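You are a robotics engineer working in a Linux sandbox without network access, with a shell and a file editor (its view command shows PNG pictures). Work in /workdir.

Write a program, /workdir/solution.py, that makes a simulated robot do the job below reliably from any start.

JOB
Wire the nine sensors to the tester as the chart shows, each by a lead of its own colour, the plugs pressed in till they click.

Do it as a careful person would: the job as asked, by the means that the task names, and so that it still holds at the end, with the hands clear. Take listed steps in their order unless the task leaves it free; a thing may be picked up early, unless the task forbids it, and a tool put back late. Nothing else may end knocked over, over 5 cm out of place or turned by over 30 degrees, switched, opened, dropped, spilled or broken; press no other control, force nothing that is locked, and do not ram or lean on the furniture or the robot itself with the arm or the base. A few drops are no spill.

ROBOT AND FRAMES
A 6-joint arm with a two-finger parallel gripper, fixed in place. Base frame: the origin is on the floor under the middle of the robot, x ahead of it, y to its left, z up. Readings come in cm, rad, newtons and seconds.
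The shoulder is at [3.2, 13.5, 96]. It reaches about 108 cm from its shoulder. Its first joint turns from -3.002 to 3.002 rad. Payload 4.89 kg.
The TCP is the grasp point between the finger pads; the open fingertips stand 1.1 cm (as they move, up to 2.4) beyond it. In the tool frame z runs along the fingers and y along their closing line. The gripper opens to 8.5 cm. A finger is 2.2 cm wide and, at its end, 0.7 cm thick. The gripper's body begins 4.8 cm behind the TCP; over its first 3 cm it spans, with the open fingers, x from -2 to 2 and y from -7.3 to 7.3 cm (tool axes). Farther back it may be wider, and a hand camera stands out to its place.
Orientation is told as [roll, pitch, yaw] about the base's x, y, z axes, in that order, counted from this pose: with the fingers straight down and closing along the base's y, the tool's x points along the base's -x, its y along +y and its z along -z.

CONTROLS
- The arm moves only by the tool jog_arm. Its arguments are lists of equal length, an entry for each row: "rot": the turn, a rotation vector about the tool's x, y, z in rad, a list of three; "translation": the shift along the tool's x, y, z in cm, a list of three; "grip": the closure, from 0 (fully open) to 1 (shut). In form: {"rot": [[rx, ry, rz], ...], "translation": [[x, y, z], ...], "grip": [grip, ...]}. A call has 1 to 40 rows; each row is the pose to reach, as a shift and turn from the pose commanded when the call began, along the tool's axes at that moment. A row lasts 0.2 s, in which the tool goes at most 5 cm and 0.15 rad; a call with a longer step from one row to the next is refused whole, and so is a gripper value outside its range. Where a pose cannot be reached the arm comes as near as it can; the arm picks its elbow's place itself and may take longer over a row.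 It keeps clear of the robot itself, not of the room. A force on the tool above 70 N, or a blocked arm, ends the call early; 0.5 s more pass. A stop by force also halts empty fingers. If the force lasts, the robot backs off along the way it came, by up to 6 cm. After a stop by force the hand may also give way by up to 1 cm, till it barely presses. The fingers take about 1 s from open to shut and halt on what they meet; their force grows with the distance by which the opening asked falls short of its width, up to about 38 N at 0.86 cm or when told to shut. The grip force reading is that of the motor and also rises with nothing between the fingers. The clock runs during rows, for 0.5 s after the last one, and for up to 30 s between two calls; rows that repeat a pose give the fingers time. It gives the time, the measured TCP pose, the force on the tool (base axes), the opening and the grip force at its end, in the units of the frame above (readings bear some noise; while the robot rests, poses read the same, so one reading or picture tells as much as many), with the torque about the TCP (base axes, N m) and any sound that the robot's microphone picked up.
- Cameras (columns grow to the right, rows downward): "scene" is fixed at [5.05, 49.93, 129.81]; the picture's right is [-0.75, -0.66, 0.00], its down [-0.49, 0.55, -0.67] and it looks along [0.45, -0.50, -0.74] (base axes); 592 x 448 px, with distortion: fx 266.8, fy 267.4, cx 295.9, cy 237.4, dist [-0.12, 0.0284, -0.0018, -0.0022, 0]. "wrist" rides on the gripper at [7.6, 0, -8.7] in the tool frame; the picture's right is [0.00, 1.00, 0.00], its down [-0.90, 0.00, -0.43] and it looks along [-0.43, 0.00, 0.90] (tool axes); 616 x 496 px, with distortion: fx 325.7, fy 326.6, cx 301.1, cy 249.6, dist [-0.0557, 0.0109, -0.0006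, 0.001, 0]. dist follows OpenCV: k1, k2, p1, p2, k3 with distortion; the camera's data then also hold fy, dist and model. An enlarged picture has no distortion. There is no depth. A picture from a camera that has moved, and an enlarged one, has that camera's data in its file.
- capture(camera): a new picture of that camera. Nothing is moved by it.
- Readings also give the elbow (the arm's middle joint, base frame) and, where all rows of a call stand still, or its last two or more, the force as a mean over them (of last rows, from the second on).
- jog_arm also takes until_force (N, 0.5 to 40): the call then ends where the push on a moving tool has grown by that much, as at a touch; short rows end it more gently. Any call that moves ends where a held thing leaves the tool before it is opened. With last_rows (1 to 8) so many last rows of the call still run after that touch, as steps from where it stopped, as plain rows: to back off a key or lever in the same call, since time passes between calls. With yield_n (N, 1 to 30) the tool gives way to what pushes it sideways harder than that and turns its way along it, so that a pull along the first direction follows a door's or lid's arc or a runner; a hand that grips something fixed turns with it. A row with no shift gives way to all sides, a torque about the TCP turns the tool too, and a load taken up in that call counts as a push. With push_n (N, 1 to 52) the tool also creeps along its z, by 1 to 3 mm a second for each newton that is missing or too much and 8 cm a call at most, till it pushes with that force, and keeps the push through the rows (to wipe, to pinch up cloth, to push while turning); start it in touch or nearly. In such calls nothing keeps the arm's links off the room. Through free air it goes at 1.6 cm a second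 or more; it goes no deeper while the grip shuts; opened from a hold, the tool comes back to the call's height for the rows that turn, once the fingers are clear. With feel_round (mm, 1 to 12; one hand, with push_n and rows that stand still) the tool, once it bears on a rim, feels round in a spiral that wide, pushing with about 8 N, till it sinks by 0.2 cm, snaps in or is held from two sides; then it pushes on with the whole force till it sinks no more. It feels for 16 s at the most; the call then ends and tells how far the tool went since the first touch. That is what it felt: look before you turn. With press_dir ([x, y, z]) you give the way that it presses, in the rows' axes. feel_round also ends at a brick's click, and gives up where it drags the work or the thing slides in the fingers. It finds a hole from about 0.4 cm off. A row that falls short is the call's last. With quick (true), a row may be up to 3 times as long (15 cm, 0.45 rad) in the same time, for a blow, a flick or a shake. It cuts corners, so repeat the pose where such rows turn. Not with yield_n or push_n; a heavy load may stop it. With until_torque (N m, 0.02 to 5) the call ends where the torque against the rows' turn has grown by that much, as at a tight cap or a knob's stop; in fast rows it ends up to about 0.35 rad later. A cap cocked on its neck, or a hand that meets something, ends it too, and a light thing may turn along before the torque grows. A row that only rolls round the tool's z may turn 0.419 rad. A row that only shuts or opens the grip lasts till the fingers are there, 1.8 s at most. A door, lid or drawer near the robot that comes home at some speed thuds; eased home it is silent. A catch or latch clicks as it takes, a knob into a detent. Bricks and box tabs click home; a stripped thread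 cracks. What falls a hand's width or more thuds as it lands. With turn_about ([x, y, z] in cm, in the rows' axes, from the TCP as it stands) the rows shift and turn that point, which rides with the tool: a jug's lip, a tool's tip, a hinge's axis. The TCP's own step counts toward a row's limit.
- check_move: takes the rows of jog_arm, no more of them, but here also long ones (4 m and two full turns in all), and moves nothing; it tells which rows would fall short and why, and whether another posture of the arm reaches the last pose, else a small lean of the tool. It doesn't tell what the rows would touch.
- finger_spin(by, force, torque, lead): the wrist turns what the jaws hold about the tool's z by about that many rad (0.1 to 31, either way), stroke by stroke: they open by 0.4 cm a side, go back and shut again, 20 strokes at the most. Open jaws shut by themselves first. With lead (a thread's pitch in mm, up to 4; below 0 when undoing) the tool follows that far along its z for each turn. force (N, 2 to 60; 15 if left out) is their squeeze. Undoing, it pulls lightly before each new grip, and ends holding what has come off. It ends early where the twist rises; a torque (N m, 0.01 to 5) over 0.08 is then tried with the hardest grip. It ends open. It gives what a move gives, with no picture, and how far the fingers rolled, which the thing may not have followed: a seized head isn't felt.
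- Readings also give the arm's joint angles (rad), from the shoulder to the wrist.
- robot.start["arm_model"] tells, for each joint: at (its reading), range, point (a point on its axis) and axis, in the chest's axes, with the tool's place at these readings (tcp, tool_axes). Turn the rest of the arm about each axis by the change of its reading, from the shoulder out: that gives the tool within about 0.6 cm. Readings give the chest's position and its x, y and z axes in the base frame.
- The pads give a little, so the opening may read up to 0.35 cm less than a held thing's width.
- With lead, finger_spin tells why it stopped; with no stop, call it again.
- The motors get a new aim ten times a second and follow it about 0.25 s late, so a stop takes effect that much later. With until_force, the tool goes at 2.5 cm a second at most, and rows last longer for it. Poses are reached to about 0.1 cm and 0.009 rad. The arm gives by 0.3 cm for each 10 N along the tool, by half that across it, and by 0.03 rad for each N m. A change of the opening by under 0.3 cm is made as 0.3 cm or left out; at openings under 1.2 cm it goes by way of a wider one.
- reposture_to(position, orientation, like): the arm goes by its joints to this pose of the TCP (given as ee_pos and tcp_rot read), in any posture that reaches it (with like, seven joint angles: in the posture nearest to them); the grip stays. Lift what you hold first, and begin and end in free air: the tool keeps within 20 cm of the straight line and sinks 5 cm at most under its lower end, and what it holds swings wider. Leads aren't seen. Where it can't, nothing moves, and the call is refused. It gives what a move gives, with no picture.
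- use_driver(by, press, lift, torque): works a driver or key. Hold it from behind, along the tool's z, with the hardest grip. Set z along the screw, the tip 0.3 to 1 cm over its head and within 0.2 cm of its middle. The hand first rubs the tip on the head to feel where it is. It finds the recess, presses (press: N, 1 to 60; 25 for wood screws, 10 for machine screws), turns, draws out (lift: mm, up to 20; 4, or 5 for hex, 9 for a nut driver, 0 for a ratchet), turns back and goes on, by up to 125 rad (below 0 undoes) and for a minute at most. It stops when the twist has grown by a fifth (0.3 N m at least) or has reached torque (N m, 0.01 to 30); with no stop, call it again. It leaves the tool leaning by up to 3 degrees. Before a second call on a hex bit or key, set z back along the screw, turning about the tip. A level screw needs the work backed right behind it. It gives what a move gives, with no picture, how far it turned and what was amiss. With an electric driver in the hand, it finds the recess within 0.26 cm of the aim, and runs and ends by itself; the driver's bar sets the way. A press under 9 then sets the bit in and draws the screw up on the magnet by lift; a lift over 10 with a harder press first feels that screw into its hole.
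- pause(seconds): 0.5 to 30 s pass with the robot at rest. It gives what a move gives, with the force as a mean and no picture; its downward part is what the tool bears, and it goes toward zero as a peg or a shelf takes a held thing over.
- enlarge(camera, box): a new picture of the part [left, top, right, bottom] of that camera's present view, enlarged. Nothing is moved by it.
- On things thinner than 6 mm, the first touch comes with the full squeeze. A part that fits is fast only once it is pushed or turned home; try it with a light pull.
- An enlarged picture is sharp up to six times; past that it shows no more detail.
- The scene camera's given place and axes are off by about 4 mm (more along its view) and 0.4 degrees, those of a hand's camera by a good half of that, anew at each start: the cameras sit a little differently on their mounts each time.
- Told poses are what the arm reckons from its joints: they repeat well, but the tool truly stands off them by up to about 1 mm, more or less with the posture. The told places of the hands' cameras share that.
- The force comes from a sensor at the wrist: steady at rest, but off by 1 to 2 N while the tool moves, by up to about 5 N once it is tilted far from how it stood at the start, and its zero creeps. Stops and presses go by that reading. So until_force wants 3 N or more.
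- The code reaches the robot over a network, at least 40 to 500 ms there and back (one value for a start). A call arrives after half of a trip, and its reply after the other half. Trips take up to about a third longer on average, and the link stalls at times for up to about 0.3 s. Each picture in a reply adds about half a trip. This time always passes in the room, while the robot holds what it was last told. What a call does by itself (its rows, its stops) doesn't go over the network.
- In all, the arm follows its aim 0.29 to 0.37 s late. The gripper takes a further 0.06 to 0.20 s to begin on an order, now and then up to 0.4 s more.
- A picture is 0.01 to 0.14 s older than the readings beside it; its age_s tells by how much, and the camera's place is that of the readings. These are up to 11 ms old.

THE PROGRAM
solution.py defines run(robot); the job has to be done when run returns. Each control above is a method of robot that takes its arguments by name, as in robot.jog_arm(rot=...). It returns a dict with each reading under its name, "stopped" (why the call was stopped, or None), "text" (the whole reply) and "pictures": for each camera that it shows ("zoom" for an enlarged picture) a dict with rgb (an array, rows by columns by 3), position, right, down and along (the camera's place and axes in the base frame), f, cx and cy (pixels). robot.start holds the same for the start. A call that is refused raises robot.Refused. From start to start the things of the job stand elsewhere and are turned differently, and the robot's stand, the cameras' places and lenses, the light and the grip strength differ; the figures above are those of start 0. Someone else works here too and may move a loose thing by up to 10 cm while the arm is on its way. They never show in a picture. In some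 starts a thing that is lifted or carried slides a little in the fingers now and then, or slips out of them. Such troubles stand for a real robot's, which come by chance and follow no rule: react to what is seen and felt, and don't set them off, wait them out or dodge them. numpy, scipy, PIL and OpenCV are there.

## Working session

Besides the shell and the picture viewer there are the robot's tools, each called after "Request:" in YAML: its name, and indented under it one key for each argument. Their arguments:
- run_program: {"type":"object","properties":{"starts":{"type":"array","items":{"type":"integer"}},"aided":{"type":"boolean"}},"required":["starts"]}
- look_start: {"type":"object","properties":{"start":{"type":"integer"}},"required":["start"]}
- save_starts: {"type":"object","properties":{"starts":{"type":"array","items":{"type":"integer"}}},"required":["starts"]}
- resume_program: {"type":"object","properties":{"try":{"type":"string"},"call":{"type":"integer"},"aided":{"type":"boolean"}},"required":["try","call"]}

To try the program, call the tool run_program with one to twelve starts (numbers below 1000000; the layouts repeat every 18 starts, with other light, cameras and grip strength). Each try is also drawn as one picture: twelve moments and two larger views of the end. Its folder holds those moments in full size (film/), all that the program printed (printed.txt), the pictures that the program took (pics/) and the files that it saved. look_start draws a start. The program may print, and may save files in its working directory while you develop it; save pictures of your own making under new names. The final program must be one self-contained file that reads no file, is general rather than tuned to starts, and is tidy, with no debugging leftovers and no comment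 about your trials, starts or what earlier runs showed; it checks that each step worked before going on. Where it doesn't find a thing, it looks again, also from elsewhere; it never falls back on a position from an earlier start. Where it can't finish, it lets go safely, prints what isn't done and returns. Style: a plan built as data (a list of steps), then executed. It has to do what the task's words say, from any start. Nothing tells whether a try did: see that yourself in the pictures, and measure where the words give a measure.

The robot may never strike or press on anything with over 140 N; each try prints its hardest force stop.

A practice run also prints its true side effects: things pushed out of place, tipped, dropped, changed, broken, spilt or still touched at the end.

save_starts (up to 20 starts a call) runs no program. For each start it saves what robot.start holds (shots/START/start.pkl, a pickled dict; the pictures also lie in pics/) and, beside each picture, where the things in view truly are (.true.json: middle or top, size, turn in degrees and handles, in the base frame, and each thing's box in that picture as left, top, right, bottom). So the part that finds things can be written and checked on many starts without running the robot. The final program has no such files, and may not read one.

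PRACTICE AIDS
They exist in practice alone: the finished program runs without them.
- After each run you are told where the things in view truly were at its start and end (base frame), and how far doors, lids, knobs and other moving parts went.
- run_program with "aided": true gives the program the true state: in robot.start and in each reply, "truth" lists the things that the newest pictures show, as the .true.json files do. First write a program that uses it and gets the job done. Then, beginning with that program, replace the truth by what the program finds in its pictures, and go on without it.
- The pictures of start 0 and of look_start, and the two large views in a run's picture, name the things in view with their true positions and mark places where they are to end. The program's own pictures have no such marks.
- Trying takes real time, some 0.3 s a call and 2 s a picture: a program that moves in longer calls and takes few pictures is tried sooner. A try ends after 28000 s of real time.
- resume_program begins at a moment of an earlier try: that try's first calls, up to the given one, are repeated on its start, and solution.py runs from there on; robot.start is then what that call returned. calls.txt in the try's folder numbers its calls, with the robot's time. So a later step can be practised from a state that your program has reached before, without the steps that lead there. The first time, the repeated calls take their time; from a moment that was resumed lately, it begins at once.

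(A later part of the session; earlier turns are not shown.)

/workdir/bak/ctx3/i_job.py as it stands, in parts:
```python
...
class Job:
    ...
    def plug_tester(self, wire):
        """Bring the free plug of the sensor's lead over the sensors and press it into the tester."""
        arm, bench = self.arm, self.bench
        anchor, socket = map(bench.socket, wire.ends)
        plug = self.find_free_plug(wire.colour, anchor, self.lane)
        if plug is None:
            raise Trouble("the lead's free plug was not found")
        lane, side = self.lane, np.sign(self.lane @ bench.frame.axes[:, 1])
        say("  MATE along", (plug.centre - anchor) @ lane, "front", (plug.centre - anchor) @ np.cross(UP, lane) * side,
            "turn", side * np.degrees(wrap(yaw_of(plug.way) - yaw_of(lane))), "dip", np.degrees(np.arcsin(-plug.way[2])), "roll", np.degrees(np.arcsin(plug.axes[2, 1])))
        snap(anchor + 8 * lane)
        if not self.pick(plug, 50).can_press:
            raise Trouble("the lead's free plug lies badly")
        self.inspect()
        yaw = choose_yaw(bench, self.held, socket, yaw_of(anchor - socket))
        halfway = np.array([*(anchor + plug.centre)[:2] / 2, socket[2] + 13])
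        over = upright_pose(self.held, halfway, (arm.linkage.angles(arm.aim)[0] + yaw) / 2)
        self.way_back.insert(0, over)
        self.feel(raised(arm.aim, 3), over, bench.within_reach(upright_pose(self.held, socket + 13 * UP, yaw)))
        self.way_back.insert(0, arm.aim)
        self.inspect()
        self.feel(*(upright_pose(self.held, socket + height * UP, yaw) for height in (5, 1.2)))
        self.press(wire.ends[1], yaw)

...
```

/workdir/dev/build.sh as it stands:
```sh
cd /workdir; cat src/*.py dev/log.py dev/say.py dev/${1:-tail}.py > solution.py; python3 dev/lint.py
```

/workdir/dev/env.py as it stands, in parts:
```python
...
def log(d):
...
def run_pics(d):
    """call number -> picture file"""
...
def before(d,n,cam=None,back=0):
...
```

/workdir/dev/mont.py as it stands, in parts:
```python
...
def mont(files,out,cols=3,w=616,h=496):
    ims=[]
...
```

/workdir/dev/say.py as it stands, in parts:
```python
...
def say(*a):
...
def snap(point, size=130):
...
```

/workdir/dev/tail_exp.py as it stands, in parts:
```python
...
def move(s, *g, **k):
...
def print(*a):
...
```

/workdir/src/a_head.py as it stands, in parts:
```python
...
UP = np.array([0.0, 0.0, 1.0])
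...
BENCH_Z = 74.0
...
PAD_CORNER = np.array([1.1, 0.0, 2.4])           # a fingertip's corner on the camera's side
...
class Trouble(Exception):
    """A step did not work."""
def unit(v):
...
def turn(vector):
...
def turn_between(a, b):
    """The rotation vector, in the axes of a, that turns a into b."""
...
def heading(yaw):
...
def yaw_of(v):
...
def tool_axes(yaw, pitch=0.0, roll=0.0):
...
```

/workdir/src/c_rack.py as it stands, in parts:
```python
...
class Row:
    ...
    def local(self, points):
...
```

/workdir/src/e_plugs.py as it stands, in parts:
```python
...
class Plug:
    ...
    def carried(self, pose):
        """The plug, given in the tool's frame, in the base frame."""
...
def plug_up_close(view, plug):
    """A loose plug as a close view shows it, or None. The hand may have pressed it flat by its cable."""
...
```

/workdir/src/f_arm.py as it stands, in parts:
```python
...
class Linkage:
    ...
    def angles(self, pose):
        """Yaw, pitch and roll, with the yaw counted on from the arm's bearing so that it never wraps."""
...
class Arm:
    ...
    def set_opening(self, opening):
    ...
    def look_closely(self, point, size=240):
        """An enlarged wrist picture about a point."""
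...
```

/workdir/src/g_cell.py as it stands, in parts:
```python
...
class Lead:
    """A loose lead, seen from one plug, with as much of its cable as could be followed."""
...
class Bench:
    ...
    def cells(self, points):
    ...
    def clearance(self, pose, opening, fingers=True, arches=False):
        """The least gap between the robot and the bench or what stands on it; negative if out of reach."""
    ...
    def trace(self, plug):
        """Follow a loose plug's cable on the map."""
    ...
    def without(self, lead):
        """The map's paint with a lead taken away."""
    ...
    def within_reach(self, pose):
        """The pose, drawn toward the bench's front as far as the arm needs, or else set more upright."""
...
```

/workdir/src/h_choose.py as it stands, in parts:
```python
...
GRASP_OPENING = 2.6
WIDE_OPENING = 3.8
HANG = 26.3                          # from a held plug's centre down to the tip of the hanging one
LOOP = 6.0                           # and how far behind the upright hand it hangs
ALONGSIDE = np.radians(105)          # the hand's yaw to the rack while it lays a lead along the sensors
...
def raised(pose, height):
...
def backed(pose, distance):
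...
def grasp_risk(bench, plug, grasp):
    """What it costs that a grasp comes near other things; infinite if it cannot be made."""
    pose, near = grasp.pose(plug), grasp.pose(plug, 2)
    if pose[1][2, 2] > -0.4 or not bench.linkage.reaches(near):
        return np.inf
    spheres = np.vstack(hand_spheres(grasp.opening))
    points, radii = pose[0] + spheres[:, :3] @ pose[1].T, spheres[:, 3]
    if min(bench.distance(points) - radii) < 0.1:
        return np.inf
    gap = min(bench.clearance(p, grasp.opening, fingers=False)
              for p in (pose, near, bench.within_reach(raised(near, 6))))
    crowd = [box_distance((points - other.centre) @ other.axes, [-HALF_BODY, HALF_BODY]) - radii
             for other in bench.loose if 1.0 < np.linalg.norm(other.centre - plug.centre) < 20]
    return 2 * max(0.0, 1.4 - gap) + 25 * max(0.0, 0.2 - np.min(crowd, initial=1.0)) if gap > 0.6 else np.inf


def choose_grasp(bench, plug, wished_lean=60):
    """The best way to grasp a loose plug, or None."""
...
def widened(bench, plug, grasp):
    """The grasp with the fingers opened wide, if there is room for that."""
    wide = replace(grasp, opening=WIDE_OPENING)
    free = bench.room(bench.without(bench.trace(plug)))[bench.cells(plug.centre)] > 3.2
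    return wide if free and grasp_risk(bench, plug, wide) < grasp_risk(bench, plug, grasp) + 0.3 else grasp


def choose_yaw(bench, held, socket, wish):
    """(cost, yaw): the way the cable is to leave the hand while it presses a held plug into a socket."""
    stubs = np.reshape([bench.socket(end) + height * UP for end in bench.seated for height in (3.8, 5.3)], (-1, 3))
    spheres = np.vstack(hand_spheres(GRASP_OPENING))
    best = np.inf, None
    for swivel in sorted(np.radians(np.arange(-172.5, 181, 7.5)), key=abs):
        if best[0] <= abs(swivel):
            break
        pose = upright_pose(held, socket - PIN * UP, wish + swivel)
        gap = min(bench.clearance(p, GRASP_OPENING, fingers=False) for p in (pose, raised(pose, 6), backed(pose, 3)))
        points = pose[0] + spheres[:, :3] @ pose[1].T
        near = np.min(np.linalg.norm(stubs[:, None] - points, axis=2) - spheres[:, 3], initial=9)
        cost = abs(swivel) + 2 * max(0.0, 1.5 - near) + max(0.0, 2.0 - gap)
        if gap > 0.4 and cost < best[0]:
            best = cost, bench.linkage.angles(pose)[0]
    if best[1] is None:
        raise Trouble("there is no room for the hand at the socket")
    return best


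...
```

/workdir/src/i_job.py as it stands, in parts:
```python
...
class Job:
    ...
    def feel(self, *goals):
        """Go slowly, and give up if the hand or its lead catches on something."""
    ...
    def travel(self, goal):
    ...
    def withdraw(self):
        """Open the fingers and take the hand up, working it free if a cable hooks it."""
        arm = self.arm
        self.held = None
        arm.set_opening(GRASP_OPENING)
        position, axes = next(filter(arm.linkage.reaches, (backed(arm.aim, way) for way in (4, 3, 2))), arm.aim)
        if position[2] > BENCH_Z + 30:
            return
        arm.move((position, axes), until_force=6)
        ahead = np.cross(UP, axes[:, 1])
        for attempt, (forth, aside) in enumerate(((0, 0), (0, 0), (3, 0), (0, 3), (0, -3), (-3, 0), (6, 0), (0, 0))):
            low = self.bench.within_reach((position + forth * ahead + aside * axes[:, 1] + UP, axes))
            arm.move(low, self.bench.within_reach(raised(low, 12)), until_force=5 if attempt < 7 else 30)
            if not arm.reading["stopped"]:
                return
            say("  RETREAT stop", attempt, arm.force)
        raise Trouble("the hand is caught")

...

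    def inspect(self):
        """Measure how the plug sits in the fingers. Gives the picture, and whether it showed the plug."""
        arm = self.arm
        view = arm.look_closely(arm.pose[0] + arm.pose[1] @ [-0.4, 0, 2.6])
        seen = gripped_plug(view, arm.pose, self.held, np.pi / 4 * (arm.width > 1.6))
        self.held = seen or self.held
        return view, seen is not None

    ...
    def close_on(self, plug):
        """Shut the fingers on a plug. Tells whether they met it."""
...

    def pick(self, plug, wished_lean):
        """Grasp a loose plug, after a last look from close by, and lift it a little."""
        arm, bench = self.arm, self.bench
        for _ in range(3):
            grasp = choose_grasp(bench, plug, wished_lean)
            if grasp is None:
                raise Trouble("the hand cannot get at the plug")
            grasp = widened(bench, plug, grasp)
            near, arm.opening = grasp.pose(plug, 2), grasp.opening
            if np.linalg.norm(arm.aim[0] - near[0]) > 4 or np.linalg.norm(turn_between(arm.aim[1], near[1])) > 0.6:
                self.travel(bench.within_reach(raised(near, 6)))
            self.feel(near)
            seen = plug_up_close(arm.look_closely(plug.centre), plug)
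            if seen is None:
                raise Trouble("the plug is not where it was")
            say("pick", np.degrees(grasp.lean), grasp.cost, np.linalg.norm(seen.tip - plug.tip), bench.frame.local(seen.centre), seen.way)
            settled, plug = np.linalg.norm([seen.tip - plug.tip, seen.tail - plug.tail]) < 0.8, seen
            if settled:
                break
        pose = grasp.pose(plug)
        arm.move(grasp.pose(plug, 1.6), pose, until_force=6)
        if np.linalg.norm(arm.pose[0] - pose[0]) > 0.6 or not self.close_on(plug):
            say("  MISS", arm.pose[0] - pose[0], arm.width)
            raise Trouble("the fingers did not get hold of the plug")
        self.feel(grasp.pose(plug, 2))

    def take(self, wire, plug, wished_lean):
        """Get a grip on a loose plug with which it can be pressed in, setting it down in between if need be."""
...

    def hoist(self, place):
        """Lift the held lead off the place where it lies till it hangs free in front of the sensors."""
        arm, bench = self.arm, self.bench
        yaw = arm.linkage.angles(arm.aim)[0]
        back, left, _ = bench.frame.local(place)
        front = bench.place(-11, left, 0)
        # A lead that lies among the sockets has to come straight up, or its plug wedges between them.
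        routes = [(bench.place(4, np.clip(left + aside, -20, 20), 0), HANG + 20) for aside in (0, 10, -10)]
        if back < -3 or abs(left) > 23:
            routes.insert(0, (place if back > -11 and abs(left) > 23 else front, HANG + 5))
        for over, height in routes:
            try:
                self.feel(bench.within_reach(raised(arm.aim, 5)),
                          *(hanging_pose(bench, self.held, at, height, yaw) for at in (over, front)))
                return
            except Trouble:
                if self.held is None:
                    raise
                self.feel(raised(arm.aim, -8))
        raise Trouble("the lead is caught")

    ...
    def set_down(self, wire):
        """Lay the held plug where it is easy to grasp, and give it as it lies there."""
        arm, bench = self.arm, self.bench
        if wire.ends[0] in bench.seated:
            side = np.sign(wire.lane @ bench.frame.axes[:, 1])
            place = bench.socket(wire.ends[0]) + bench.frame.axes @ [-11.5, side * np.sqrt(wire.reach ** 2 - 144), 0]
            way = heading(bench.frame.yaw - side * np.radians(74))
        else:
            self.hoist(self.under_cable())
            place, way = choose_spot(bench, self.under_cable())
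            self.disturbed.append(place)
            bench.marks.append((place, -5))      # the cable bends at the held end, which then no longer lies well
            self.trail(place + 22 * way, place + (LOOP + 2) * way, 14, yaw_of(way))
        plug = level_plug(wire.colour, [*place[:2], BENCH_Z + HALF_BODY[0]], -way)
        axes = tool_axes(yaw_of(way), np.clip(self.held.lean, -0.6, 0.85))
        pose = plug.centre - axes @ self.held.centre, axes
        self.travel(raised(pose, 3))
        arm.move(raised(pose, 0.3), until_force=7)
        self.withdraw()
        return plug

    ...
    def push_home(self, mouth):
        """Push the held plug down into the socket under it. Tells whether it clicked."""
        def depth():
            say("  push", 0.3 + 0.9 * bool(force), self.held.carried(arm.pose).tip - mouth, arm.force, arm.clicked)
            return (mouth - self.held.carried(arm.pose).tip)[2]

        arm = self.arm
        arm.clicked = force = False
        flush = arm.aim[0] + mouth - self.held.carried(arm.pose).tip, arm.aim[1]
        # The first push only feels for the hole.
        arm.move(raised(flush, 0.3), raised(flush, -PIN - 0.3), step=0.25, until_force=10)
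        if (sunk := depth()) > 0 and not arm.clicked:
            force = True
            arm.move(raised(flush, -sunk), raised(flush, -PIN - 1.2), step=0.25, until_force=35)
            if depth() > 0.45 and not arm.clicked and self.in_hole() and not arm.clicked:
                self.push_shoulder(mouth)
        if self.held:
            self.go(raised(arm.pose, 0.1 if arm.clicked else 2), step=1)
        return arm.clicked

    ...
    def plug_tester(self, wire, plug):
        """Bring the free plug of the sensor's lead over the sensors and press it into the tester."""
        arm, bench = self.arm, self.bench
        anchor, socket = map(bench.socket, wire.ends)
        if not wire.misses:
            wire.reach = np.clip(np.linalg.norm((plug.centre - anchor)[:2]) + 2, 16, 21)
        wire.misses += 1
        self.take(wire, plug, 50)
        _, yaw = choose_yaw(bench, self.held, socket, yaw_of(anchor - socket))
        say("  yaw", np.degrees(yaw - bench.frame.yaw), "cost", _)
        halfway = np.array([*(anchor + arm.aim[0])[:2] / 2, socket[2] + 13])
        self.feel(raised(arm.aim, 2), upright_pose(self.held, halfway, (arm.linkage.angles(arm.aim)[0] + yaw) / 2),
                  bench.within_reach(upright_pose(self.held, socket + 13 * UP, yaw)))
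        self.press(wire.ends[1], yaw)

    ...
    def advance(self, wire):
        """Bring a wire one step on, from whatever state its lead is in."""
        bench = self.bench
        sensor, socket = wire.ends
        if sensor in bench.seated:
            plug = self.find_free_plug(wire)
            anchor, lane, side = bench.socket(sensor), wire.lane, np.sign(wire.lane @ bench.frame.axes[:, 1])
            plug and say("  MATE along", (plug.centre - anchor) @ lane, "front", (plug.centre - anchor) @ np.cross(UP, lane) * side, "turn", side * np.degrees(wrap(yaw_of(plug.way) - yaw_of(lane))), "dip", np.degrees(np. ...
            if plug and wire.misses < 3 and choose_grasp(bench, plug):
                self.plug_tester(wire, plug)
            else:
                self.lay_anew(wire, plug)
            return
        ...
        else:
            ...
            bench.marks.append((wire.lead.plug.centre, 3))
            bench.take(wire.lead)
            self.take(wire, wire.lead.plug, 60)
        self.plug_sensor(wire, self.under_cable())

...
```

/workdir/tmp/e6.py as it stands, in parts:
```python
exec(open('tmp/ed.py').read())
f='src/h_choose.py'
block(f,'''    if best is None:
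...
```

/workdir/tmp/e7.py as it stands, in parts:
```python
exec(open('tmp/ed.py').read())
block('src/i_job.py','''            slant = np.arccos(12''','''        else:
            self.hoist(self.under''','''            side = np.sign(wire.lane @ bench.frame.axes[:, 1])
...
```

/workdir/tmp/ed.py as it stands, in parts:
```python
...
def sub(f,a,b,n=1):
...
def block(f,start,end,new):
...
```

```bash
cd /workdir && cat tmp/ed.py && python3 - <<'E'
exec(open('tmp/ed.py').read())
H,J='src/h_choose.py','src/i_job.py'
sub(H,'''WIDE_OPENING = 3.8
''','''WIDE_OPENING = 3.8
PIN_OPENING = 0.8                    # lets a finger pass between the pins of two plugs that touch
''')
sub(H,'''    return 2 * max(0.0, 1.4 - gap) + 25 * max(0.0, 0.2 - np.min(crowd, initial=1.0)) if gap > 0.6 else np.inf
''','''    return 2 * max(0.0, 1.4 - gap) + np.clip(2.5 - 12 * np.min(crowd, initial=1.0), 0, 4) if gap > 0.6 else np.inf
''')
sub(H,'''def choose_yaw(''','''def pinch_pose(plug, swivel, short=0.0):
    """The pose in which the upright hand holds a lying plug by its pin, or stands that far short of it."""
    tips = plug.tip + (0.3 + short) * heading(yaw_of(plug.way))
    tips[2] = max(tips[2] - 0.25, BENCH_Z + 0.22)
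    return tips + PAD_CORNER[2] * UP, tool_axes(yaw_of(plug.way) + swivel)


def choose_pinch(bench, plug):
    """(swivel, shift): which way round to take a lying plug by its pin, and the move that gives it room."""
    room, options = bench.room(bench.paint), []
    for aside in (-6, -3.5, 3.5, 6) if plug.centre[2] < BENCH_Z + 1.6 else ():
        shift = aside * unit(np.cross(UP, plug.way))
        moved = replace(plug, centre=plug.centre + shift)
        grasp = choose_grasp(bench, moved)
        for swivel in (np.pi, 0) if grasp else ():
            poses = [pinch_pose(at, swivel, short) for at in (plug, moved) for short in (0, 2)]
            if min(bench.clearance(pose, PIN_OPENING) for pose in poses) > 0.1:
                cost = grasp.cost + 0.4 * abs(aside) - 2 * min(room[bench.cells(moved.centre)], 2.5)
                options.append((cost, swivel, shift))
    if not options:
        raise Trouble("the fingers did not get hold of the plug")
    return min(options, key=lambda option: option[0])[1:]


def choose_yaw(''')
sub(J,'''        arm.set_opening(GRASP_OPENING)
        position, axes = next(filter(arm.linkage.reaches, (backed(arm.aim, way) for way in (4, 3, 2))), arm.aim)
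''','''        arm.set_opening(np.clip(arm.width + 0.8, GRASP_OPENING, WIDE_OPENING))
        ways = [backed((arm.aim[0], arm.aim[1] @ turn([0, tilt, 0])), 4) for tilt in (0, 0.2, -0.2, 0.45, -0.45)]
        position, axes = next(filter(arm.linkage.reaches, ways), arm.aim)
''')
block(J,'    def pick(','    def hoist(','''    def approach(self, plug, wished_lean):
        """Bring the open hand over a loose plug. Gives the plug as it is seen from there, and the grasp for it."""
        arm, bench = self.arm, self.bench
        for _ in range(3):
            grasp = choose_grasp(bench, plug, wished_lean)
            if grasp is None:
                raise Trouble("the hand cannot get at the plug")
            grasp = widened(bench, plug, grasp)
            near, arm.opening = grasp.pose(plug, 2), grasp.opening
            if np.linalg.norm(arm.aim[0] - near[0]) > 4 or np.linalg.norm(turn_between(arm.aim[1], near[1])) > 0.6:
                self.travel(bench.within_reach(raised(near, 6)))
            self.feel(near)
            seen = self.see_closely(plug)
            say("pick", np.degrees(grasp.lean), grasp.cost, np.linalg.norm(seen.tip - plug.tip), bench.frame.local(seen.centre), seen.way)
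            settled, plug = np.linalg.norm([seen.tip - plug.tip, seen.tail - plug.tail]) < 0.8, seen
            if settled:
                break
        return plug, grasp

    def draw_aside(self, plug):
        """Take a plug by its pin and lay it clear of its neighbours. Gives it as it lies there."""
        arm = self.arm
        swivel, shift = choose_pinch(self.bench, plug)
        axes = pinch_pose(plug, swivel)[1]
        self.withdraw()
        self.travel(self.bench.within_reach((plug.centre - 4 * axes[:, 0] + 5 * UP, axes)))
        plug = self.see_closely(plug)
        short, pose = pinch_pose(plug, swivel, 1.3), pinch_pose(plug, swivel)
        arm.set_opening(PIN_OPENING)
        self.feel(raised(short, 2.5), short, pose)
        snap(plug.tip, 60)
        arm.set_opening(0.0)
        say("PINCH", arm.width, shift)
        goal = pose[0] + shift, pose[1]
        self.feel(raised(pose, 2), raised(goal, 2), raised(goal, 0.2))
        snap(plug.tip, 60)
        self.withdraw()
        return replace(plug, centre=plug.centre + shift)

    def pick(self, plug, wished_lean):
        """Grasp a loose plug and lift it a little. If the fingers find no room beside it, it is drawn aside."""
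        arm = self.arm
        for attempt in range(2):
            plug, grasp = self.approach(self.draw_aside(plug) if attempt else plug, wished_lean)
            pose = grasp.pose(plug)
            arm.move(grasp.pose(plug, 1.6), pose, until_force=6)
            if np.linalg.norm(arm.pose[0] - pose[0]) < 0.6 and self.close_on(plug):
                self.feel(grasp.pose(plug, 2))
                return
            say("  MISS", arm.pose[0] - pose[0], arm.width)
        raise Trouble("the fingers did not get hold of the plug")

    def secure(self, wire, wished_lean):
        """See that the held plug sits so that it can be pressed in.

        If it does not, it is set down, and the hand swings round it with the fingers too near for it to turn."""
        arm = self.arm
        if self.inspect()[1] and self.held.fit_to_press:
            return
        plug = self.set_down(wire)
        grasp = choose_grasp(self.bench, plug, wished_lean)
        for _ in range(3 if grasp else 0):
            leans = np.linspace(arm.linkage.angles(arm.aim)[1], grasp.lean, 4)
            self.held = None
            arm.set_opening(arm.width + 0.45)
            arm.move(*(replace(grasp, lean=lean, opening=arm.opening).pose(plug) for lean in leans), until_force=7)
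            say("REGRIP", np.degrees(grasp.lean), grasp.cost, arm.reading["stopped"])
            snap(plug.tip, 60)
            if not self.close_on(plug):
                break
            self.inspect()
            plug = self.held.carried(arm.pose)
            if self.held.fit_to_press:
                self.feel(grasp.pose(plug, 2))
                return
        self.withdraw()
        raise Trouble("the plug sits badly in the fingers")

''')
sub(J,'''    def inspect(self):''','''    def see_closely(self, plug):
        seen = plug_up_close(self.arm.look_closely(plug.centre), plug)
        if seen is None:
            raise Trouble("the plug is not where it was")
        return seen

    def inspect(self):''')
sub(J,'''"""Lay the held plug where it is easy to grasp, and give it as it lies there."""''','''"""Bring the held plug down where it is easy to grasp, and give it as it lies there."""''')
sub(J,'''        arm.move(raised(pose, 0.3), until_force=7)
        self.withdraw()
''','''        arm.move(raised(pose, 0.2), until_force=7)
''')
sub(J,'raised(arm.pose, 0.1 if arm.clicked else 2)','raised(arm.pose, -0.05 if arm.clicked else 2)')
sub(J,'''        self.take(wire, plug, 50)
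''','''        self.pick(plug, 50)
        self.secure(wire, 50)
''')
sub(J,'''            bench.take(wire.lead)
            self.take(wire, wire.lead.plug, 60)
''','''            bench.take(replace(wire.lead, mate=None))
            self.pick(wire.lead.plug, 60)
            bench.take(wire.lead)
            self.secure(wire, 60)
''')
E
cat dev/say.py dev/tail.py dev/brief.py dev/odd.py dev/tail_exp.py
```

```text
import re
def sub(f,a,b,n=1):
    s=open(f).read(); assert s.count(a)>=1,(f,a); assert n==0 or s.count(a)==n,(f,a,s.count(a)); open(f,'w').write(s.replace(a,b))
def block(f,start,end,new):
    s=open(f).read(); i=s.index(start); j=s.index(end,i+1) if end else len(s); open(f,'w').write(s[:i]+new+s[j:])
_R = [None]
_J = [None]
def say(*a):
    r = _R[0]
    with open('say.txt', 'a') as f:
        _print('%4d %5.0f %5.0f' % (r.n, r.clock, _time.time() - r.t0), *[round(float(x), 2) if isinstance(x, (float, np.floating)) else x for x in a], file=f)
def snap(point, size=130):
    v = View(_R[0].start['pictures']['scene'])
    h = np.array([0.5, 0.4]) * size; m = np.clip(v.pixel(point), h + 1, np.array([591, 447]) - h)
    return _R[0].enlarge(camera='scene', box=[int(e) for e in (*(m - h), *(m + h))])
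_run = run
_print = print
def print(*a):
    say('PRINT', *a)
def run(robot):
    import traceback
    robot = _R[0] = Logged(robot)
    try:
        _run(robot)
    except Exception:
        say(traceback.format_exc()[-600:])
        robot.capture(camera='wrist')
import sys,re
flat=1
for d in sys.argv[1:]:
    out='== '+d
    for l in open(d+'/say.txt'):
        w=l.split()
        if len(w)<4 or not w[0].isdigit():
            if 'Error' in l or 'line' in l: out+='\n!! '+l.strip()
            continue
        t=w[3]; last=w[:3]
        if t=='WIRE': out+=f"\n[{w[0]}] {w[4]} c{float(w[6]):.0f}{'C'*(w[7]=='True')}:"
        elif t=='flat': flat=float(w[4])
        elif t=='close': close=float(w[4])
        elif t=='pick': out+=f" P{float(w[4]):.0f}"+(f"/c{float(w[5]):.0f}" if float(w[5])>1.5 else '')+(f"/m{flat:.1f},{close:.1f}" if flat<0.75 else '')
        elif t=='MATE':
            v=[float(w[i]) for i in (5,7,9,11,13)]; out+=' M<%d>(%.0f %.0f t%.0f'%(int(w[0]),*v[:3])+(' d%.0f r%.0f'%tuple(v[3:]) if max(map(abs,v[3:]))>12 else '')+')'
        elif t=='held':
            v=re.findall(r'-?\d+\.\d*',l.split('held')[1]); h=(f'{float(v[3]):.0f}' if len(v)>3 else '-')
            m=re.search(r' h(-?\d+)( y\S+)?$',out)
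            if not(m and h!='-' and abs(int(m.group(1))-int(h))<3): out+=' h'+h
        elif t=='yaw': out+=' y%.0f'%float(w[4])+('/%.0f'%float(w[6]) if w[5]=='lane' or float(w[6])>1 else '')
        elif t=='push':
            z=float(re.findall(r'\[([-\d\.e ]+)\]',l)[0].split()[2])
            if '] True' in l: out+='*' if w[4]!='0.3' else ' *'
            else: out+=(' ' if w[4]=='0.3' else '>')+('%.1f'%z).replace('0.','.')
        elif t=='HOLE': out+=' H%.0f'%float(w[4])
        elif t=='PULL': out+=' pull%.0f'%float(w[4])
        elif t=='SHOULDER':
            a=[x.split() for x in re.findall(r'\[([-\d\.e ]+)\]',l)]; out+=' S(w%.1f z%.1f F%.0f)'%(float(w[4]),float(a[0][2]),float(a[1][2]))+'*'*('True' in l)
        elif t=='RETREAT': out+=' R'
        elif t=='TROUBLE': out+=f" !<{w[0]}>{'_'.join(w[-4:])}"
        elif t=='fits' and w[4]=='[]': out+=' m-'
        elif t=='DOUBT': out+=' D'+w[4]
        elif t.isupper(): out+=f' <{w[0]}>'+' '.join(w[3:])
    print(out+f'  end {last}')
"""brief, but only wires that were not routine"""
import sys,re,subprocess
t=subprocess.run(['python3','/workdir/dev/brief.py',*sys.argv[1:]],capture_output=True,text=True).stdout
ok=re.compile(r'^\[\d+\] \S+ c-?\d: P(60|55|50)\S* h\d+ \S{0,4}\* y\S+ M<\d+>\([^)]*\)( P(60|55|50)\S*)+ h\d+ y\S+ \S{0,4}\*')
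for l in t.split('\n'):
    m=ok.match(l)
    print(' ok'+l[m.end():] if m else '\n'+re.sub(r'/m0\.\d,0\.[89]','',l),end='')
print()
_move = Arm.move
def move(s, *g, **k):
    if k.get('until_force') == 35: g = (g[0], raised(g[1], 0.9))
    return _move(s, *g, **k)
Arm.move = move
def _run(robot):
    job = Job(robot); job.survey()
    order = choose_order(job.bench); say('ORDER', order)
    if any(job.bench.trace(p).coiled for p in job.bench.loose):
        keep = job.bench.loose
        order = [4, 2]
        job.bench.loose = [p for p in keep if p.colour != 'yellow' or job.bench.trace(p).coiled]
    for sensor in order[:2]:
        wire = Wire(sensor, job.bench.chart.wiring[sensor]); job.connect(wire)
    job.grip_seated(wire.ends[0])
    for k in range(9):
        job.arm.move(raised(job.arm.aim, 0.15)); say('PULL', job.arm.force[2], job.arm.reading.get('heard'))
_print = print
def print(*a):
    say('PRINT', *a)
def run(robot):
    import traceback
    robot = _R[0] = Logged(robot)
    try:
        _run(robot)
    except Exception:
        say(traceback.format_exc()[-600:])
        robot.capture(camera='wrist')
```

```bash
cd /workdir && python3 - <<'E'
exec(open('tmp/ed.py').read())
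sub('src/h_choose.py','''    free = bench.room(bench.without(bench.trace(plug)))[bench.cells(plug.centre)] > 3.2''','''    free = bench.room(bench.without(Lead(plug, None, bench.trace(plug).cable)))[bench.cells(plug.centre)] > 3.2''')
E
sh dev/build.sh; (python3 dev/mock.py 11 | tail -4 | cut -c1-250) & (python3 dev/mock.py 17 0.15 1 | tail -5| cut -c1-600) & (python3 dev/mock.py 15 0.15 2 | grep -c "!!") ; wait
```

```text
[444] 1-B c-1: P60 !<453>out_of_the_fingers
[459] 1-B c-1: !<462>not_where_it_was
[468] 1-B c1: <470>STOP [ 0. -2.48 -4.95] x [83.39 32.22 78.37] [ 0. 60. 115.] !<470>is_in_the_way
[476] 1-B c1: P60 -1.3* y-105/-132 M<503>(20 0 t-20) P50/c4 y-111/2 -1.3*
[527] 4-A c-1: P60 -1.3* y-90/-116 M<558>(2 4 t64 d73 r-0) P55/c3 y-109 -1.3* D14 D11 D8 D6 D4 D2 D1 D1 D1 D1 D1 D0 D15 D10 D9 D9 D7 D6 D4 D4 D4 D1 D0 <624>PRINT All nine sensors are wired.  end ['624', '0', '17']
0
[270] 5-F c-1: P60 -1.3* y105/124 M<297>(20 0 t-20) P50 y92/1 -1.3*
[321] 3-G c1: P60 -1.3* y-90/-124 M<348>(20 -0 t-20) P50 y86 -1.3*
[372] 9-H c-1: P60 -1.3* y105/124 M<399>(20 0 t-20) P50 y81/2 -1.3*
[423] 6-J c1: P0/c5 <438>REGRIP 60.0 0.0 None -1.3* y-90/-124 M<462>(20 -0 t-20) P50 y79 -1.3* D0 D0 <488>PRINT All nine sensors are wired.  end ['488', '0', '29']
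```

Request:
run_program:
  starts: [2,7,11,10]
  aided: true

```text
start 2: the program ran to its end; ended at 3225 s after 1642 calls; force stops 0; side effects: pt lead4 a on the floor; pt lead4 b on the floor; picture: runs/019_start2/film.png
truly, at the start (base frame, cm): red lead middle [59.9, 26.1, 74.5]; red plug middle [59.0, 16.2, 74.7], turned 164.0 degrees; red plug middle [62.3, 17.7, 74.7], turned -98.0 degrees; yellow lead middle [50.6, 15.0, 74.3]; yellow plug middle [49.2, 5.7, 74.7], turned -88.0 degrees; yellow plug middle [53.2, 5.9, 74.7], turned -52.0 degrees; blue lead middle [49.7, -37.7, 74.3]; blue plug middle [48.4, -28.3, 74.7], turned -91.0 degrees; blue plug middle [52.4, -28.5, 74.7], turned -26.0 degrees; red lead middle [63.7, 24.9, 75.7]; red plug middle [67.5, 16.3, 74.7], turned -155.0 degrees; red plug middle [68.9, 17.5, 74.9], turned -142.0 degrees; yellow lead middle [51.2, -15.5, 74.3]; yellow plug middle [50.3, -6.1, 74.7], turned -93.0 degrees; yellow plug middle [54.2, -6.6, 74.7], turned -28.0 degrees; blue lead middle [68.1, -46.0, 74.4]
truly, at the end (base frame, cm): red lead middle [68.2, -9.3, 86.9]; red plug middle [65.5, -19.0, 82.0], turned -90.0 degrees; red plug middle [76.0, -3.0, 82.4], turned 56.0 degrees; yellow lead middle [70.9, -16.4, 83.1]; yellow plug middle [76.0, -15.0, 82.4], turned 31.0 degrees; yellow plug middle [65.5, -11.0, 82.0], turned -76.0 degrees; blue lead middle [69.3, -12.7, 86.3]; blue plug middle [65.5, -3.1, 82.1], turned -103.0 degrees; blue plug middle [76.0, -19.0, 82.6], turned 129.0 degrees; red lead middle [67.7, 1.2, 87.8]; red plug middle [65.5, -7.1, 82.1], turned -90.0 degrees; red plug middle [76.0, 5.0, 82.4], turned 49.0 degrees; yellow lead middle [32.4, -5.4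, 1.6]; yellow plug middle [44.1, -3.1, 1.0], turned -148.0 degrees; blue lead middle [68.8, -20.7, 87.0]; blue plug middle [75.9, -26.9, 82.6], turned -169.0 degrees

start 7: the program ran to its end; ended at 1542 s after 598 calls; force stops 0; side effects: none; picture: runs/019_start7/film.png
truly, at the start (base frame, cm): red lead middle [58.6, 30.0, 74.3]; red plug middle [58.7, 20.6, 74.7], turned -78.0 degrees; red plug middle [62.6, 21.5, 74.7], turned -42.0 degrees; yellow lead middle [69.7, 37.4, 74.3]; yellow plug middle [66.9, 28.4, 74.7], turned -97.0 degrees; yellow plug middle [70.9, 28.0, 74.7], turned -60.0 degrees; blue lead middle [57.1, -21.3, 74.3]; blue plug middle [59.2, -12.1, 74.7], turned -23.0 degrees; blue plug middle [62.8, -13.7, 74.7], turned 9.0 degrees; red lead middle [82.9, 42.7, 74.3]; red plug middle [77.6, 34.6, 74.7], turned 64.0 degrees; red plug middle [81.8, 33.6, 74.7], turned -137.0 degrees; yellow lead middle [63.6, -6.1, 74.3]; yellow plug middle [63.8, 3.4, 74.7], turned -81.0 degrees; yellow plug middle [67.5, 1.8, 74.7], turned -69.0 degrees; blue lead middle [81.6, -35.1, 74.7]
truly, at the end (base frame, cm): red lead middle [79.4, 5.0, 84.6]; red plug middle [75.5, -4.0, 82.0], turned -76.0 degrees; red plug middle [86.0, 12.0, 82.4], turned 78.0 degrees; yellow lead middle [82.4, -0.1, 84.7]; yellow plug middle [75.5, -8.0, 82.0], turned -76.0 degrees; yellow plug middle [86.0, 4.0, 82.4], turned -72.0 degrees; blue lead middle [77.9, 3.6, 85.5]; blue plug middle [86.0, -4.0, 82.4], turned 115.0 degrees; blue plug middle [75.5, 12.0, 82.0], turned 91.0 degrees; red lead middle [83.2, 17.3, 86.1]; red plug middle [86.0, 16.0, 82.4], turned 85.0 degrees; red plug middle [75.5, 20.0, 82.0], turned 75.0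 degrees; yellow lead middle [83.0, 13.5, 84.8]; yellow plug middle [75.5, 16.0, 82.2], turned -105.0 degrees; yellow plug middle [86.0, 8.0, 82.4], turned -75.0 degrees; blue lead middle [82.2, -4.6, 85.0]

start 11: the program ran to its end; ended at 1500 s after 580 calls; force stops 0; side effects: none; picture: runs/019_start11/film.png
truly, at the start (base frame, cm): red lead middle [65.0, 24.3, 74.4]; red plug middle [65.9, 14.9, 74.7], turned -153.0 degrees; red plug middle [69.5, 16.6, 74.7], turned -71.0 degrees; yellow lead middle [65.7, 32.5, 74.3]; yellow plug middle [66.9, 23.2, 74.7], turned 114.0 degrees; yellow plug middle [70.7, 24.5, 74.7], turned -24.0 degrees; blue lead middle [67.8, -40.8, 74.5]; blue plug middle [64.5, -32.0, 74.7], turned -90.0 degrees; blue plug middle [68.0, -31.3, 74.7], turned -79.0 degrees; red lead middle [74.0, 32.4, 74.3]; red plug middle [76.0, 23.2, 74.7], turned -67.0 degrees; red plug middle [79.6, 24.8, 74.7], turned -31.0 degrees; yellow lead middle [75.0, -11.3, 74.3]; yellow plug middle [69.9, -3.8, 74.7], turned -101.0 degrees; yellow plug middle [73.3, -1.7, 74.7], turned 94.0 degrees; blue lead middle [82.3, -41.0, 74.3]
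truly, at the end (base frame, cm): red lead middle [87.3, -2.2, 87.3]; red plug middle [80.5, -9.0, 82.1], turned -75.0 degrees; red plug middle [91.0, 7.0, 82.5], turned -105.0 degrees; yellow lead middle [86.7, -5.3, 85.7]; yellow plug middle [80.5, -13.0, 82.1], turned -75.0 degrees; yellow plug middle [91.0, -1.0, 82.4], turned -80.0 degrees; blue lead middle [85.9, -10.7, 85.4]; blue plug middle [80.5, -17.0, 82.0], turned 105.0 degrees; blue plug middle [91.0, -13.0, 82.4], turned 89.0 degrees; red lead middle [88.7, 15.4, 87.6]; red plug middle [91.0, 11.0, 82.4], turned 92.0 degrees; red plug middle [80.5, 15.0, 82.0], turned 76.0 degrees; yellow lead middle [85.0, 4.3, 84.1]; yellow plug middle [80.5, 11.1, 82.1], turned -103.0 degrees; yellow plug middle [91.0, 3.0, 82.4], turned 69.0 degrees; blue lead middle [83.0, -2.9, 86.7]

start 10: the program ran to its end; ended at 1597 s after 544 calls; force stops 0; side effects: none; picture: runs/019_start10/film.png
truly, at the start (base frame, cm): red lead middle [60.9, 19.4, 74.3]; red plug middle [61.0, 9.9, 74.7], turned -79.0 degrees; red plug middle [64.9, 10.8, 74.7], turned -42.0 degrees; yellow lead middle [54.6, 22.1, 74.3]; yellow plug middle [53.3, 12.7, 74.7], turned -87.0 degrees; yellow plug middle [57.3, 13.0, 74.7], turned -51.0 degrees; blue lead middle [57.9, -30.3, 74.5]; blue plug middle [59.2, -20.8, 74.7], turned 141.0 degrees; blue plug middle [62.8, -22.5, 74.7], turned -27.0 degrees; red lead middle [75.7, 29.5, 74.3]; red plug middle [69.9, 22.0, 74.7], turned -117.0 degrees; red plug middle [73.5, 20.3, 74.7], turned -81.0 degrees; yellow lead middle [56.6, -19.4, 74.5]; yellow plug middle [55.8, -13.9, 74.7], turned 60.0 degrees; yellow plug middle [59.8, -13.7, 74.7], turned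 -22.0 degrees; blue lead middle [74.1, -41.7, 74.3]
truly, at the end (base frame, cm): red lead middle [73.7, -4.3, 88.1]; red plug middle [70.6, -14.0, 82.1], turned -90.0 degrees; red plug middle [81.0, 2.0, 82.4], turned 56.0 degrees; yellow lead middle [76.8, -13.0, 89.7]; yellow plug middle [70.5, -18.0, 82.0], turned -75.0 degrees; yellow plug middle [81.0, -6.0, 82.4], turned 49.0 degrees; blue lead middle [73.5, -7.9, 87.1]; blue plug middle [70.5, 2.0, 82.0], turned -105.0 degrees; blue plug middle [81.0, -14.0, 82.4], turned 109.0 degrees; red lead middle [78.5, 7.3, 85.9]; red plug middle [81.0, 6.0, 82.4], turned 47.0 degrees; red plug middle [70.5, 10.0, 82.0], turned 75.0 degrees; yellow lead middle [76.0, -8.6, 84.2]; yellow plug middle [70.5, -6.0, 82.0], turned 142.0 degrees; yellow plug middle [81.0, -10.0, 82.4], turned -58.0 degrees; blue lead middle [78.4, -19.0, 85.3]
```

```bash
cd /workdir; mkdir -p bak/r019 && cp src/* bak/r019/; python3 dev/odd.py runs/019_start{7,11,10} | cut -c1-700; python3 dev/odd.py runs/019_start2 | cut -c1-600 | head -14
```

```text
== runs/019_start7
[18] 2-D c1: P60 h59 * y-105/-128 M<44>(16 -3 t14 d24 r5) P45/c2 h41 y105/1 -.5* ok
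[119] 1-B c1: P15/c5 h14 <134>REGRIP 60.0 1.28 None h69 -.8* y-105/-124 M<158>(21 -2 t-17) P50 h54 y-96/2 -.3*
[184] 8-E c-1: P60 h59 h56 -.8* y105/124 M<211>(22 -1 t-11 d14 r1) P50 P55 P50 h51 y109/2 -.1* ok ok
[340] 3-G c-1: P60 h60 h56 -.6* y90/124 M<367>(22 -1 t16 d28 r-2) P55 h37 y93 h33 !<378>slid_in_the_fingers M<393>(19 2 t-65) P50 h58 y116 h52 -.7*
[419] 9-H c-1: P55/c2 <423>MISS [-0.06 -0.07 1.22] 2.6 <432>PINCH 0.55 [-1.38 -3.22 0. ] P55/c2 h44 -.6* y105/124 M<466>(16 -1 t-28 d37 r8) P55 h53 y103/2 -.4>-.8 H8 S(w0.6 z0.2 F32) S(w0.6 z0.1 F46)* R R R R R R R
[505] 6-J c-0: P45/c3 h44 h39 -.4* y0/-124 M<533>(19 -2 t2 d33 r-2) P55 h53 y101 -.5* D4 D1 D1 D1 D1 D1 D1 D1 D1 D1 D0 D3 D2 D2 D2 D2 D2 D2 D1 D1 D1 D0 <598>PRINT All nine sensors are wired.  end ['598', '1542', '2420']
== runs/019_start11 ok
[69] 7-C c-1: P60 h59 -.6* y105/124 M<96>(21 -2 t8 d21 r-1) !<99>not_where_it_was M<109>(18 -3 t11 d18 r-1) P-15/c6 h3 <121>REGRIP 50.0 0.0 None !<126>badly_in_the_fingers M<136>(17 0 t24 d20 r2) P15/c5 h35 <147>REGRIP 50.0 0.0 None h66 y-101 -.6* ok ok
[270] 4-A c-1: P-15/c6 h-16 <286>REGRIP 60.0 1.28 None h59 -.6* R R R y105/124 M<313>(22 -1 t-14 d14 r-1) P50 h60 y-86 -.7*
[339] 5-F c-1: P60 h60 h- * R R R R R R R R !<366>the_hand_is_caught R R R R R R R R <377>PRINT Wiring 5-F: the hand is caught.
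[381] 3-G c1: P60 h60 -.5>-.9 H11 y-90/-120 M<411>(22 -1 t-14) P50 h53 y86 -.2*
[435] 9-H c-0: P45/c3 h58 -.7* y105/124 M<462>(22 1 t21 d23 r1) P55 h54 y88/2 -.6*
[485] 6-J c1: P0/c5 h-0 <500>REGRIP 60.0 0.0 None h63 -.3* y-90/-124 M<524>(23 -2 t-12) P50 h53 y79 -.7* D2 D0 M<554>(19 -1 t14) P45/c4 h47 y2/3 h- -.4* D2 D0 <580>PRINT All nine sensors are wired.  end ['580', '1500', '2440']
== runs/019_start10
[18] 5-F c1C: P60 h59 -.6* y-150/-124 M<45>(2 -0 t100 d66 r-7) <49>UNPLUGGED h60 -.6* y143/-172 M<69>(2 -0 t116 d70 r-6) P55/c4 h54 y122 -.6*
[93] 3-G c1: P60 h60 -.5* y-105/-124 M<120>(21 -2 t7 d27 r-0) P55 P45/c4/m0.7,0.7 !<127>not_where_it_was M<137>(23 -3 t-8 d15 r-4) P50 P50/c2 h50 y108 -.6* ok ok ok ok ok ok
[473] 4-A c-1: P0/c5 h-0 <488>REGRIP 55.0 0.7 None h58 -.8* y90/124 M<512>(22 -2 t-8 d12 r-1) P50 P50 h58 y-131 -.6* D2 D0 D2 D0 <544>PRINT All nine sensors are wired.  end ['544', '1597', '2348']


== runs/019_start2 ok
[70] 5-F c1: P60 h59 * y-105/-124 M<96>(22 -1 t-12) P50 h54 y-148 h50 -.0>-1.0 H0 h67 !<119>slid_in_the_fingers M<134>(12 8 t87) !<137>not_where_it_was M<147>(16 5 t9 d-19 r51) P15/c5 h3 <158>REGRIP 50.0 0.0 stopped in row 5: the force on the tool changed by as much as was asked; the commanded pose now lies on the row's line, as far along as the tool got h-8 <164>REGRIP 50.0 0.0 None h34 <169>REGRIP 50.0 0.0 None h35 !<175>badly_in_the_fingers M<185>(19 -0 t-29 d-16 r-30) <189>UNPLUGGED <190>STOP [ 1.6 4.3 -2.3] stopped in row 3: the force on the tool changed by as much a [ 64.62 -10.86 93.61]
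[266] 8-E c-1: P15/c5 h14 <281>REGRIP 60.0 0.0 None !<286>badly_in_the_fingers
[294] 8-E c1: P60 h60 h- -.4* y-105/-124 M<321>(23 -1 t9 d29 r4) P55 h52 y-131 -.6* ok
[395] 6-J c-1: P60/c3 h59 -.3>-.9 H11 S(w0.6 z0.3 F39) S(w0.6 z0.3 F60) h60 -.3* y105/124 M<446>(22 -1 t1) P50 h49 y101 -.6* m- m- m- m- !<508>can_be_got_at m- m- m- m- !<548>can_be_got_at m- m- m- m- !<588>can_be_got_at m- m- m- m- !<628>can_be_got_at m- m- m- m- !<668>can_be_got_at m- m- m- m- !<708>can_be_got_at m- m- m- m- !<748>can_be_got_at m- m- m- m- !<788>can_be_got_at m- m- m- m- !<828>can_be_got_at m- m- m- m- !<868>can_be_got_at m- m- m- m- !<908>can_be_got_at m- m- m- m- !<948>can_be_got_at <950>PRINT Wiring 2-D: it did not work in several attempts. ok ok
[1052] 4-A c-1: P60/c4 <1056>MISS [0.06 0.02 1.13] 2.6 <1065>PINCH 0.55 [ 3.18 5.09 -0. ] P60 <1074>MISS [-0.02 -0.01 1.15] 2.6 !<1074>hold_of_the_plug
[1080] 4-A c-1: P60/c4 <1084>MISS [0.05 0. 1.15] 2.6 <1093>PINCH 0.55 [ 1.82 2.99 -0. ] P60 P60 h63 -.3* y90/124 M<1127>(22 -1 t-8 d8 r14) P50 h53 y-131 -.7* D1 D0 m- m- m- m- !<1193>can_be_got_at m- m- m- m- !<1233>can_be_got_at m- m- m- m- !<1273>can_be_got_at m- m- m- m- !<1313>can_be_got_at m- m- m- m- !<1353>can_be_got_at m- m- m- m- !<1393>can_be_got_at m- m- m- m- !<1433>can_be_got_at m- m- m- m- !<1473>can_be_got_at m- m- m- m- !<1513>can_be_got_at m- m- m- m- !<1553>can_be_got_at m- m- m- m- !<1593>can_be_got_at m- m- m- m- !<1633>can_be_got_at <1635>PRINT Wiring 2-D: it did not work 
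!! File "solution.py", line 1846, in call
!! if _time.time() - s.t0 > 4200 and name == 'jog_arm': raise RuntimeError('dev time limit')
!! RuntimeError: dev time limit  end ['1641', '3224', '4202']
```

```bash
cd /workdir && python3 dev/odd.py runs/019_start2 | grep "^\[70\]" | cut -c560-1300; python3 - <<'E'
exec(open('dev/env.py').read())
d='runs/019_start2'
print([(n,o['ee_pos'],o.get('heard')) for n,name,k,o,t in log(d) if 'left the tool' in o.get('text','') or 'thud' in str(o.get('heard'))])
F=run_pics(d)
print([(n,name[0]+k['camera'][0]) for n,name,k,o,t in log(d) if n in F and 15<n<300])
mont([before(d,14,'w'),before(d,44,'w'),before(d,96,'w'),before(d,134,'w'),before(d,185,'w'),before(d,266,'w')],'tmp/m.png',3,520,415)
E
```

```text
hanged by as much a [ 64.62 -10.86 93.61] [ -0. -26. -105.] <192>STOP [ 1.1 2.5 -0.6] stopped in row 4: the force on the tool changed by as much a [ 65.4 -11.78 93.87] [ -0. -23. -105.] <194>STOP [ 1.1 2.8 -2.2] stopped in row 4: the force on the tool changed by as much a [ 66.06 -11.61 94.51] [ -0. -20. -105.] <196>STOP [ 0.7 3.4 -1.8] stopped in row 3: the force on the tool changed by as much a [ 66.53 -12.78 94.31] [ -0. -18. -105.] !<197>the_lead_is_caught <199>STOP [ 1. 2.9 -2.1] stopped in row 3: the force on the tool changed by as much a [ 66.96 -13.01 93.95] [ -0. -16. -105.] <201>STOP [ 1.3 0.1 -1.6] stopped in row 4: the force on the tool changed by as much a [ 67.37 -12.05 94.59] [ -0. -15. -105.] <203>STOP [ 0.4 2.6 -2.
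[(286, [53.42, -7.29, 91.38], 'thud')]
[(16, 'cw'), (18, 'cw'), (21, 'ew'), (25, 'ew'), (30, 'ew'), (32, 'ew'), (41, 'cw'), (43, 'cw'), (45, 'cw'), (48, 'ew'), (50, 'ew'), (54, 'ew'), (58, 'ew'), (60, 'ew'), (68, 'cw'), (70, 'cw'), (73, 'ew'), (77, 'ew'), (82, 'ew'), (84, 'ew'), (92, 'cw'), (94, 'cw'), (96, 'cw'), (99, 'ew'), (103, 'ew'), (107, 'ew'), (109, 'ew'), (117, 'es'), (119, 'ew'), (120, 'es'), (130, 'cw'), (132, 'cw'), (134, 'cw'), (137, 'ew'), (138, 'es'), (143, 'cw'), (145, 'cw'), (147, 'cw'), (150, 'ew'), (154, 'ew'), (159, 'es'), (161, 'ew'), (165, 'es'), (167, 'ew'), (170, 'es'), (172, 'ew'), (176, 'es'), (181, 'cw'), (183, 'cw'), (185, 'cw'), (198, 'es'), (210, 'cw'), (212, 'cw'), (214, 'cw'), (216, 'cw'), (219, 'ew'), (223, 'ew'), (228, 'ew'), (230, 'ew'), (239, 'cw'), (241, 'cw'), (243, 'cw'), (246, 'ew'), (250, 'ew'), (253, 'ew'), (255, 'ew'), (264, 'cw'), (266, 'cw'), (269, 'ew'), (273, 'ew'), (282, 'es'), (287, 'es'), (292, 'cw'), (294, 'cw'), (297, 'ew')]
```

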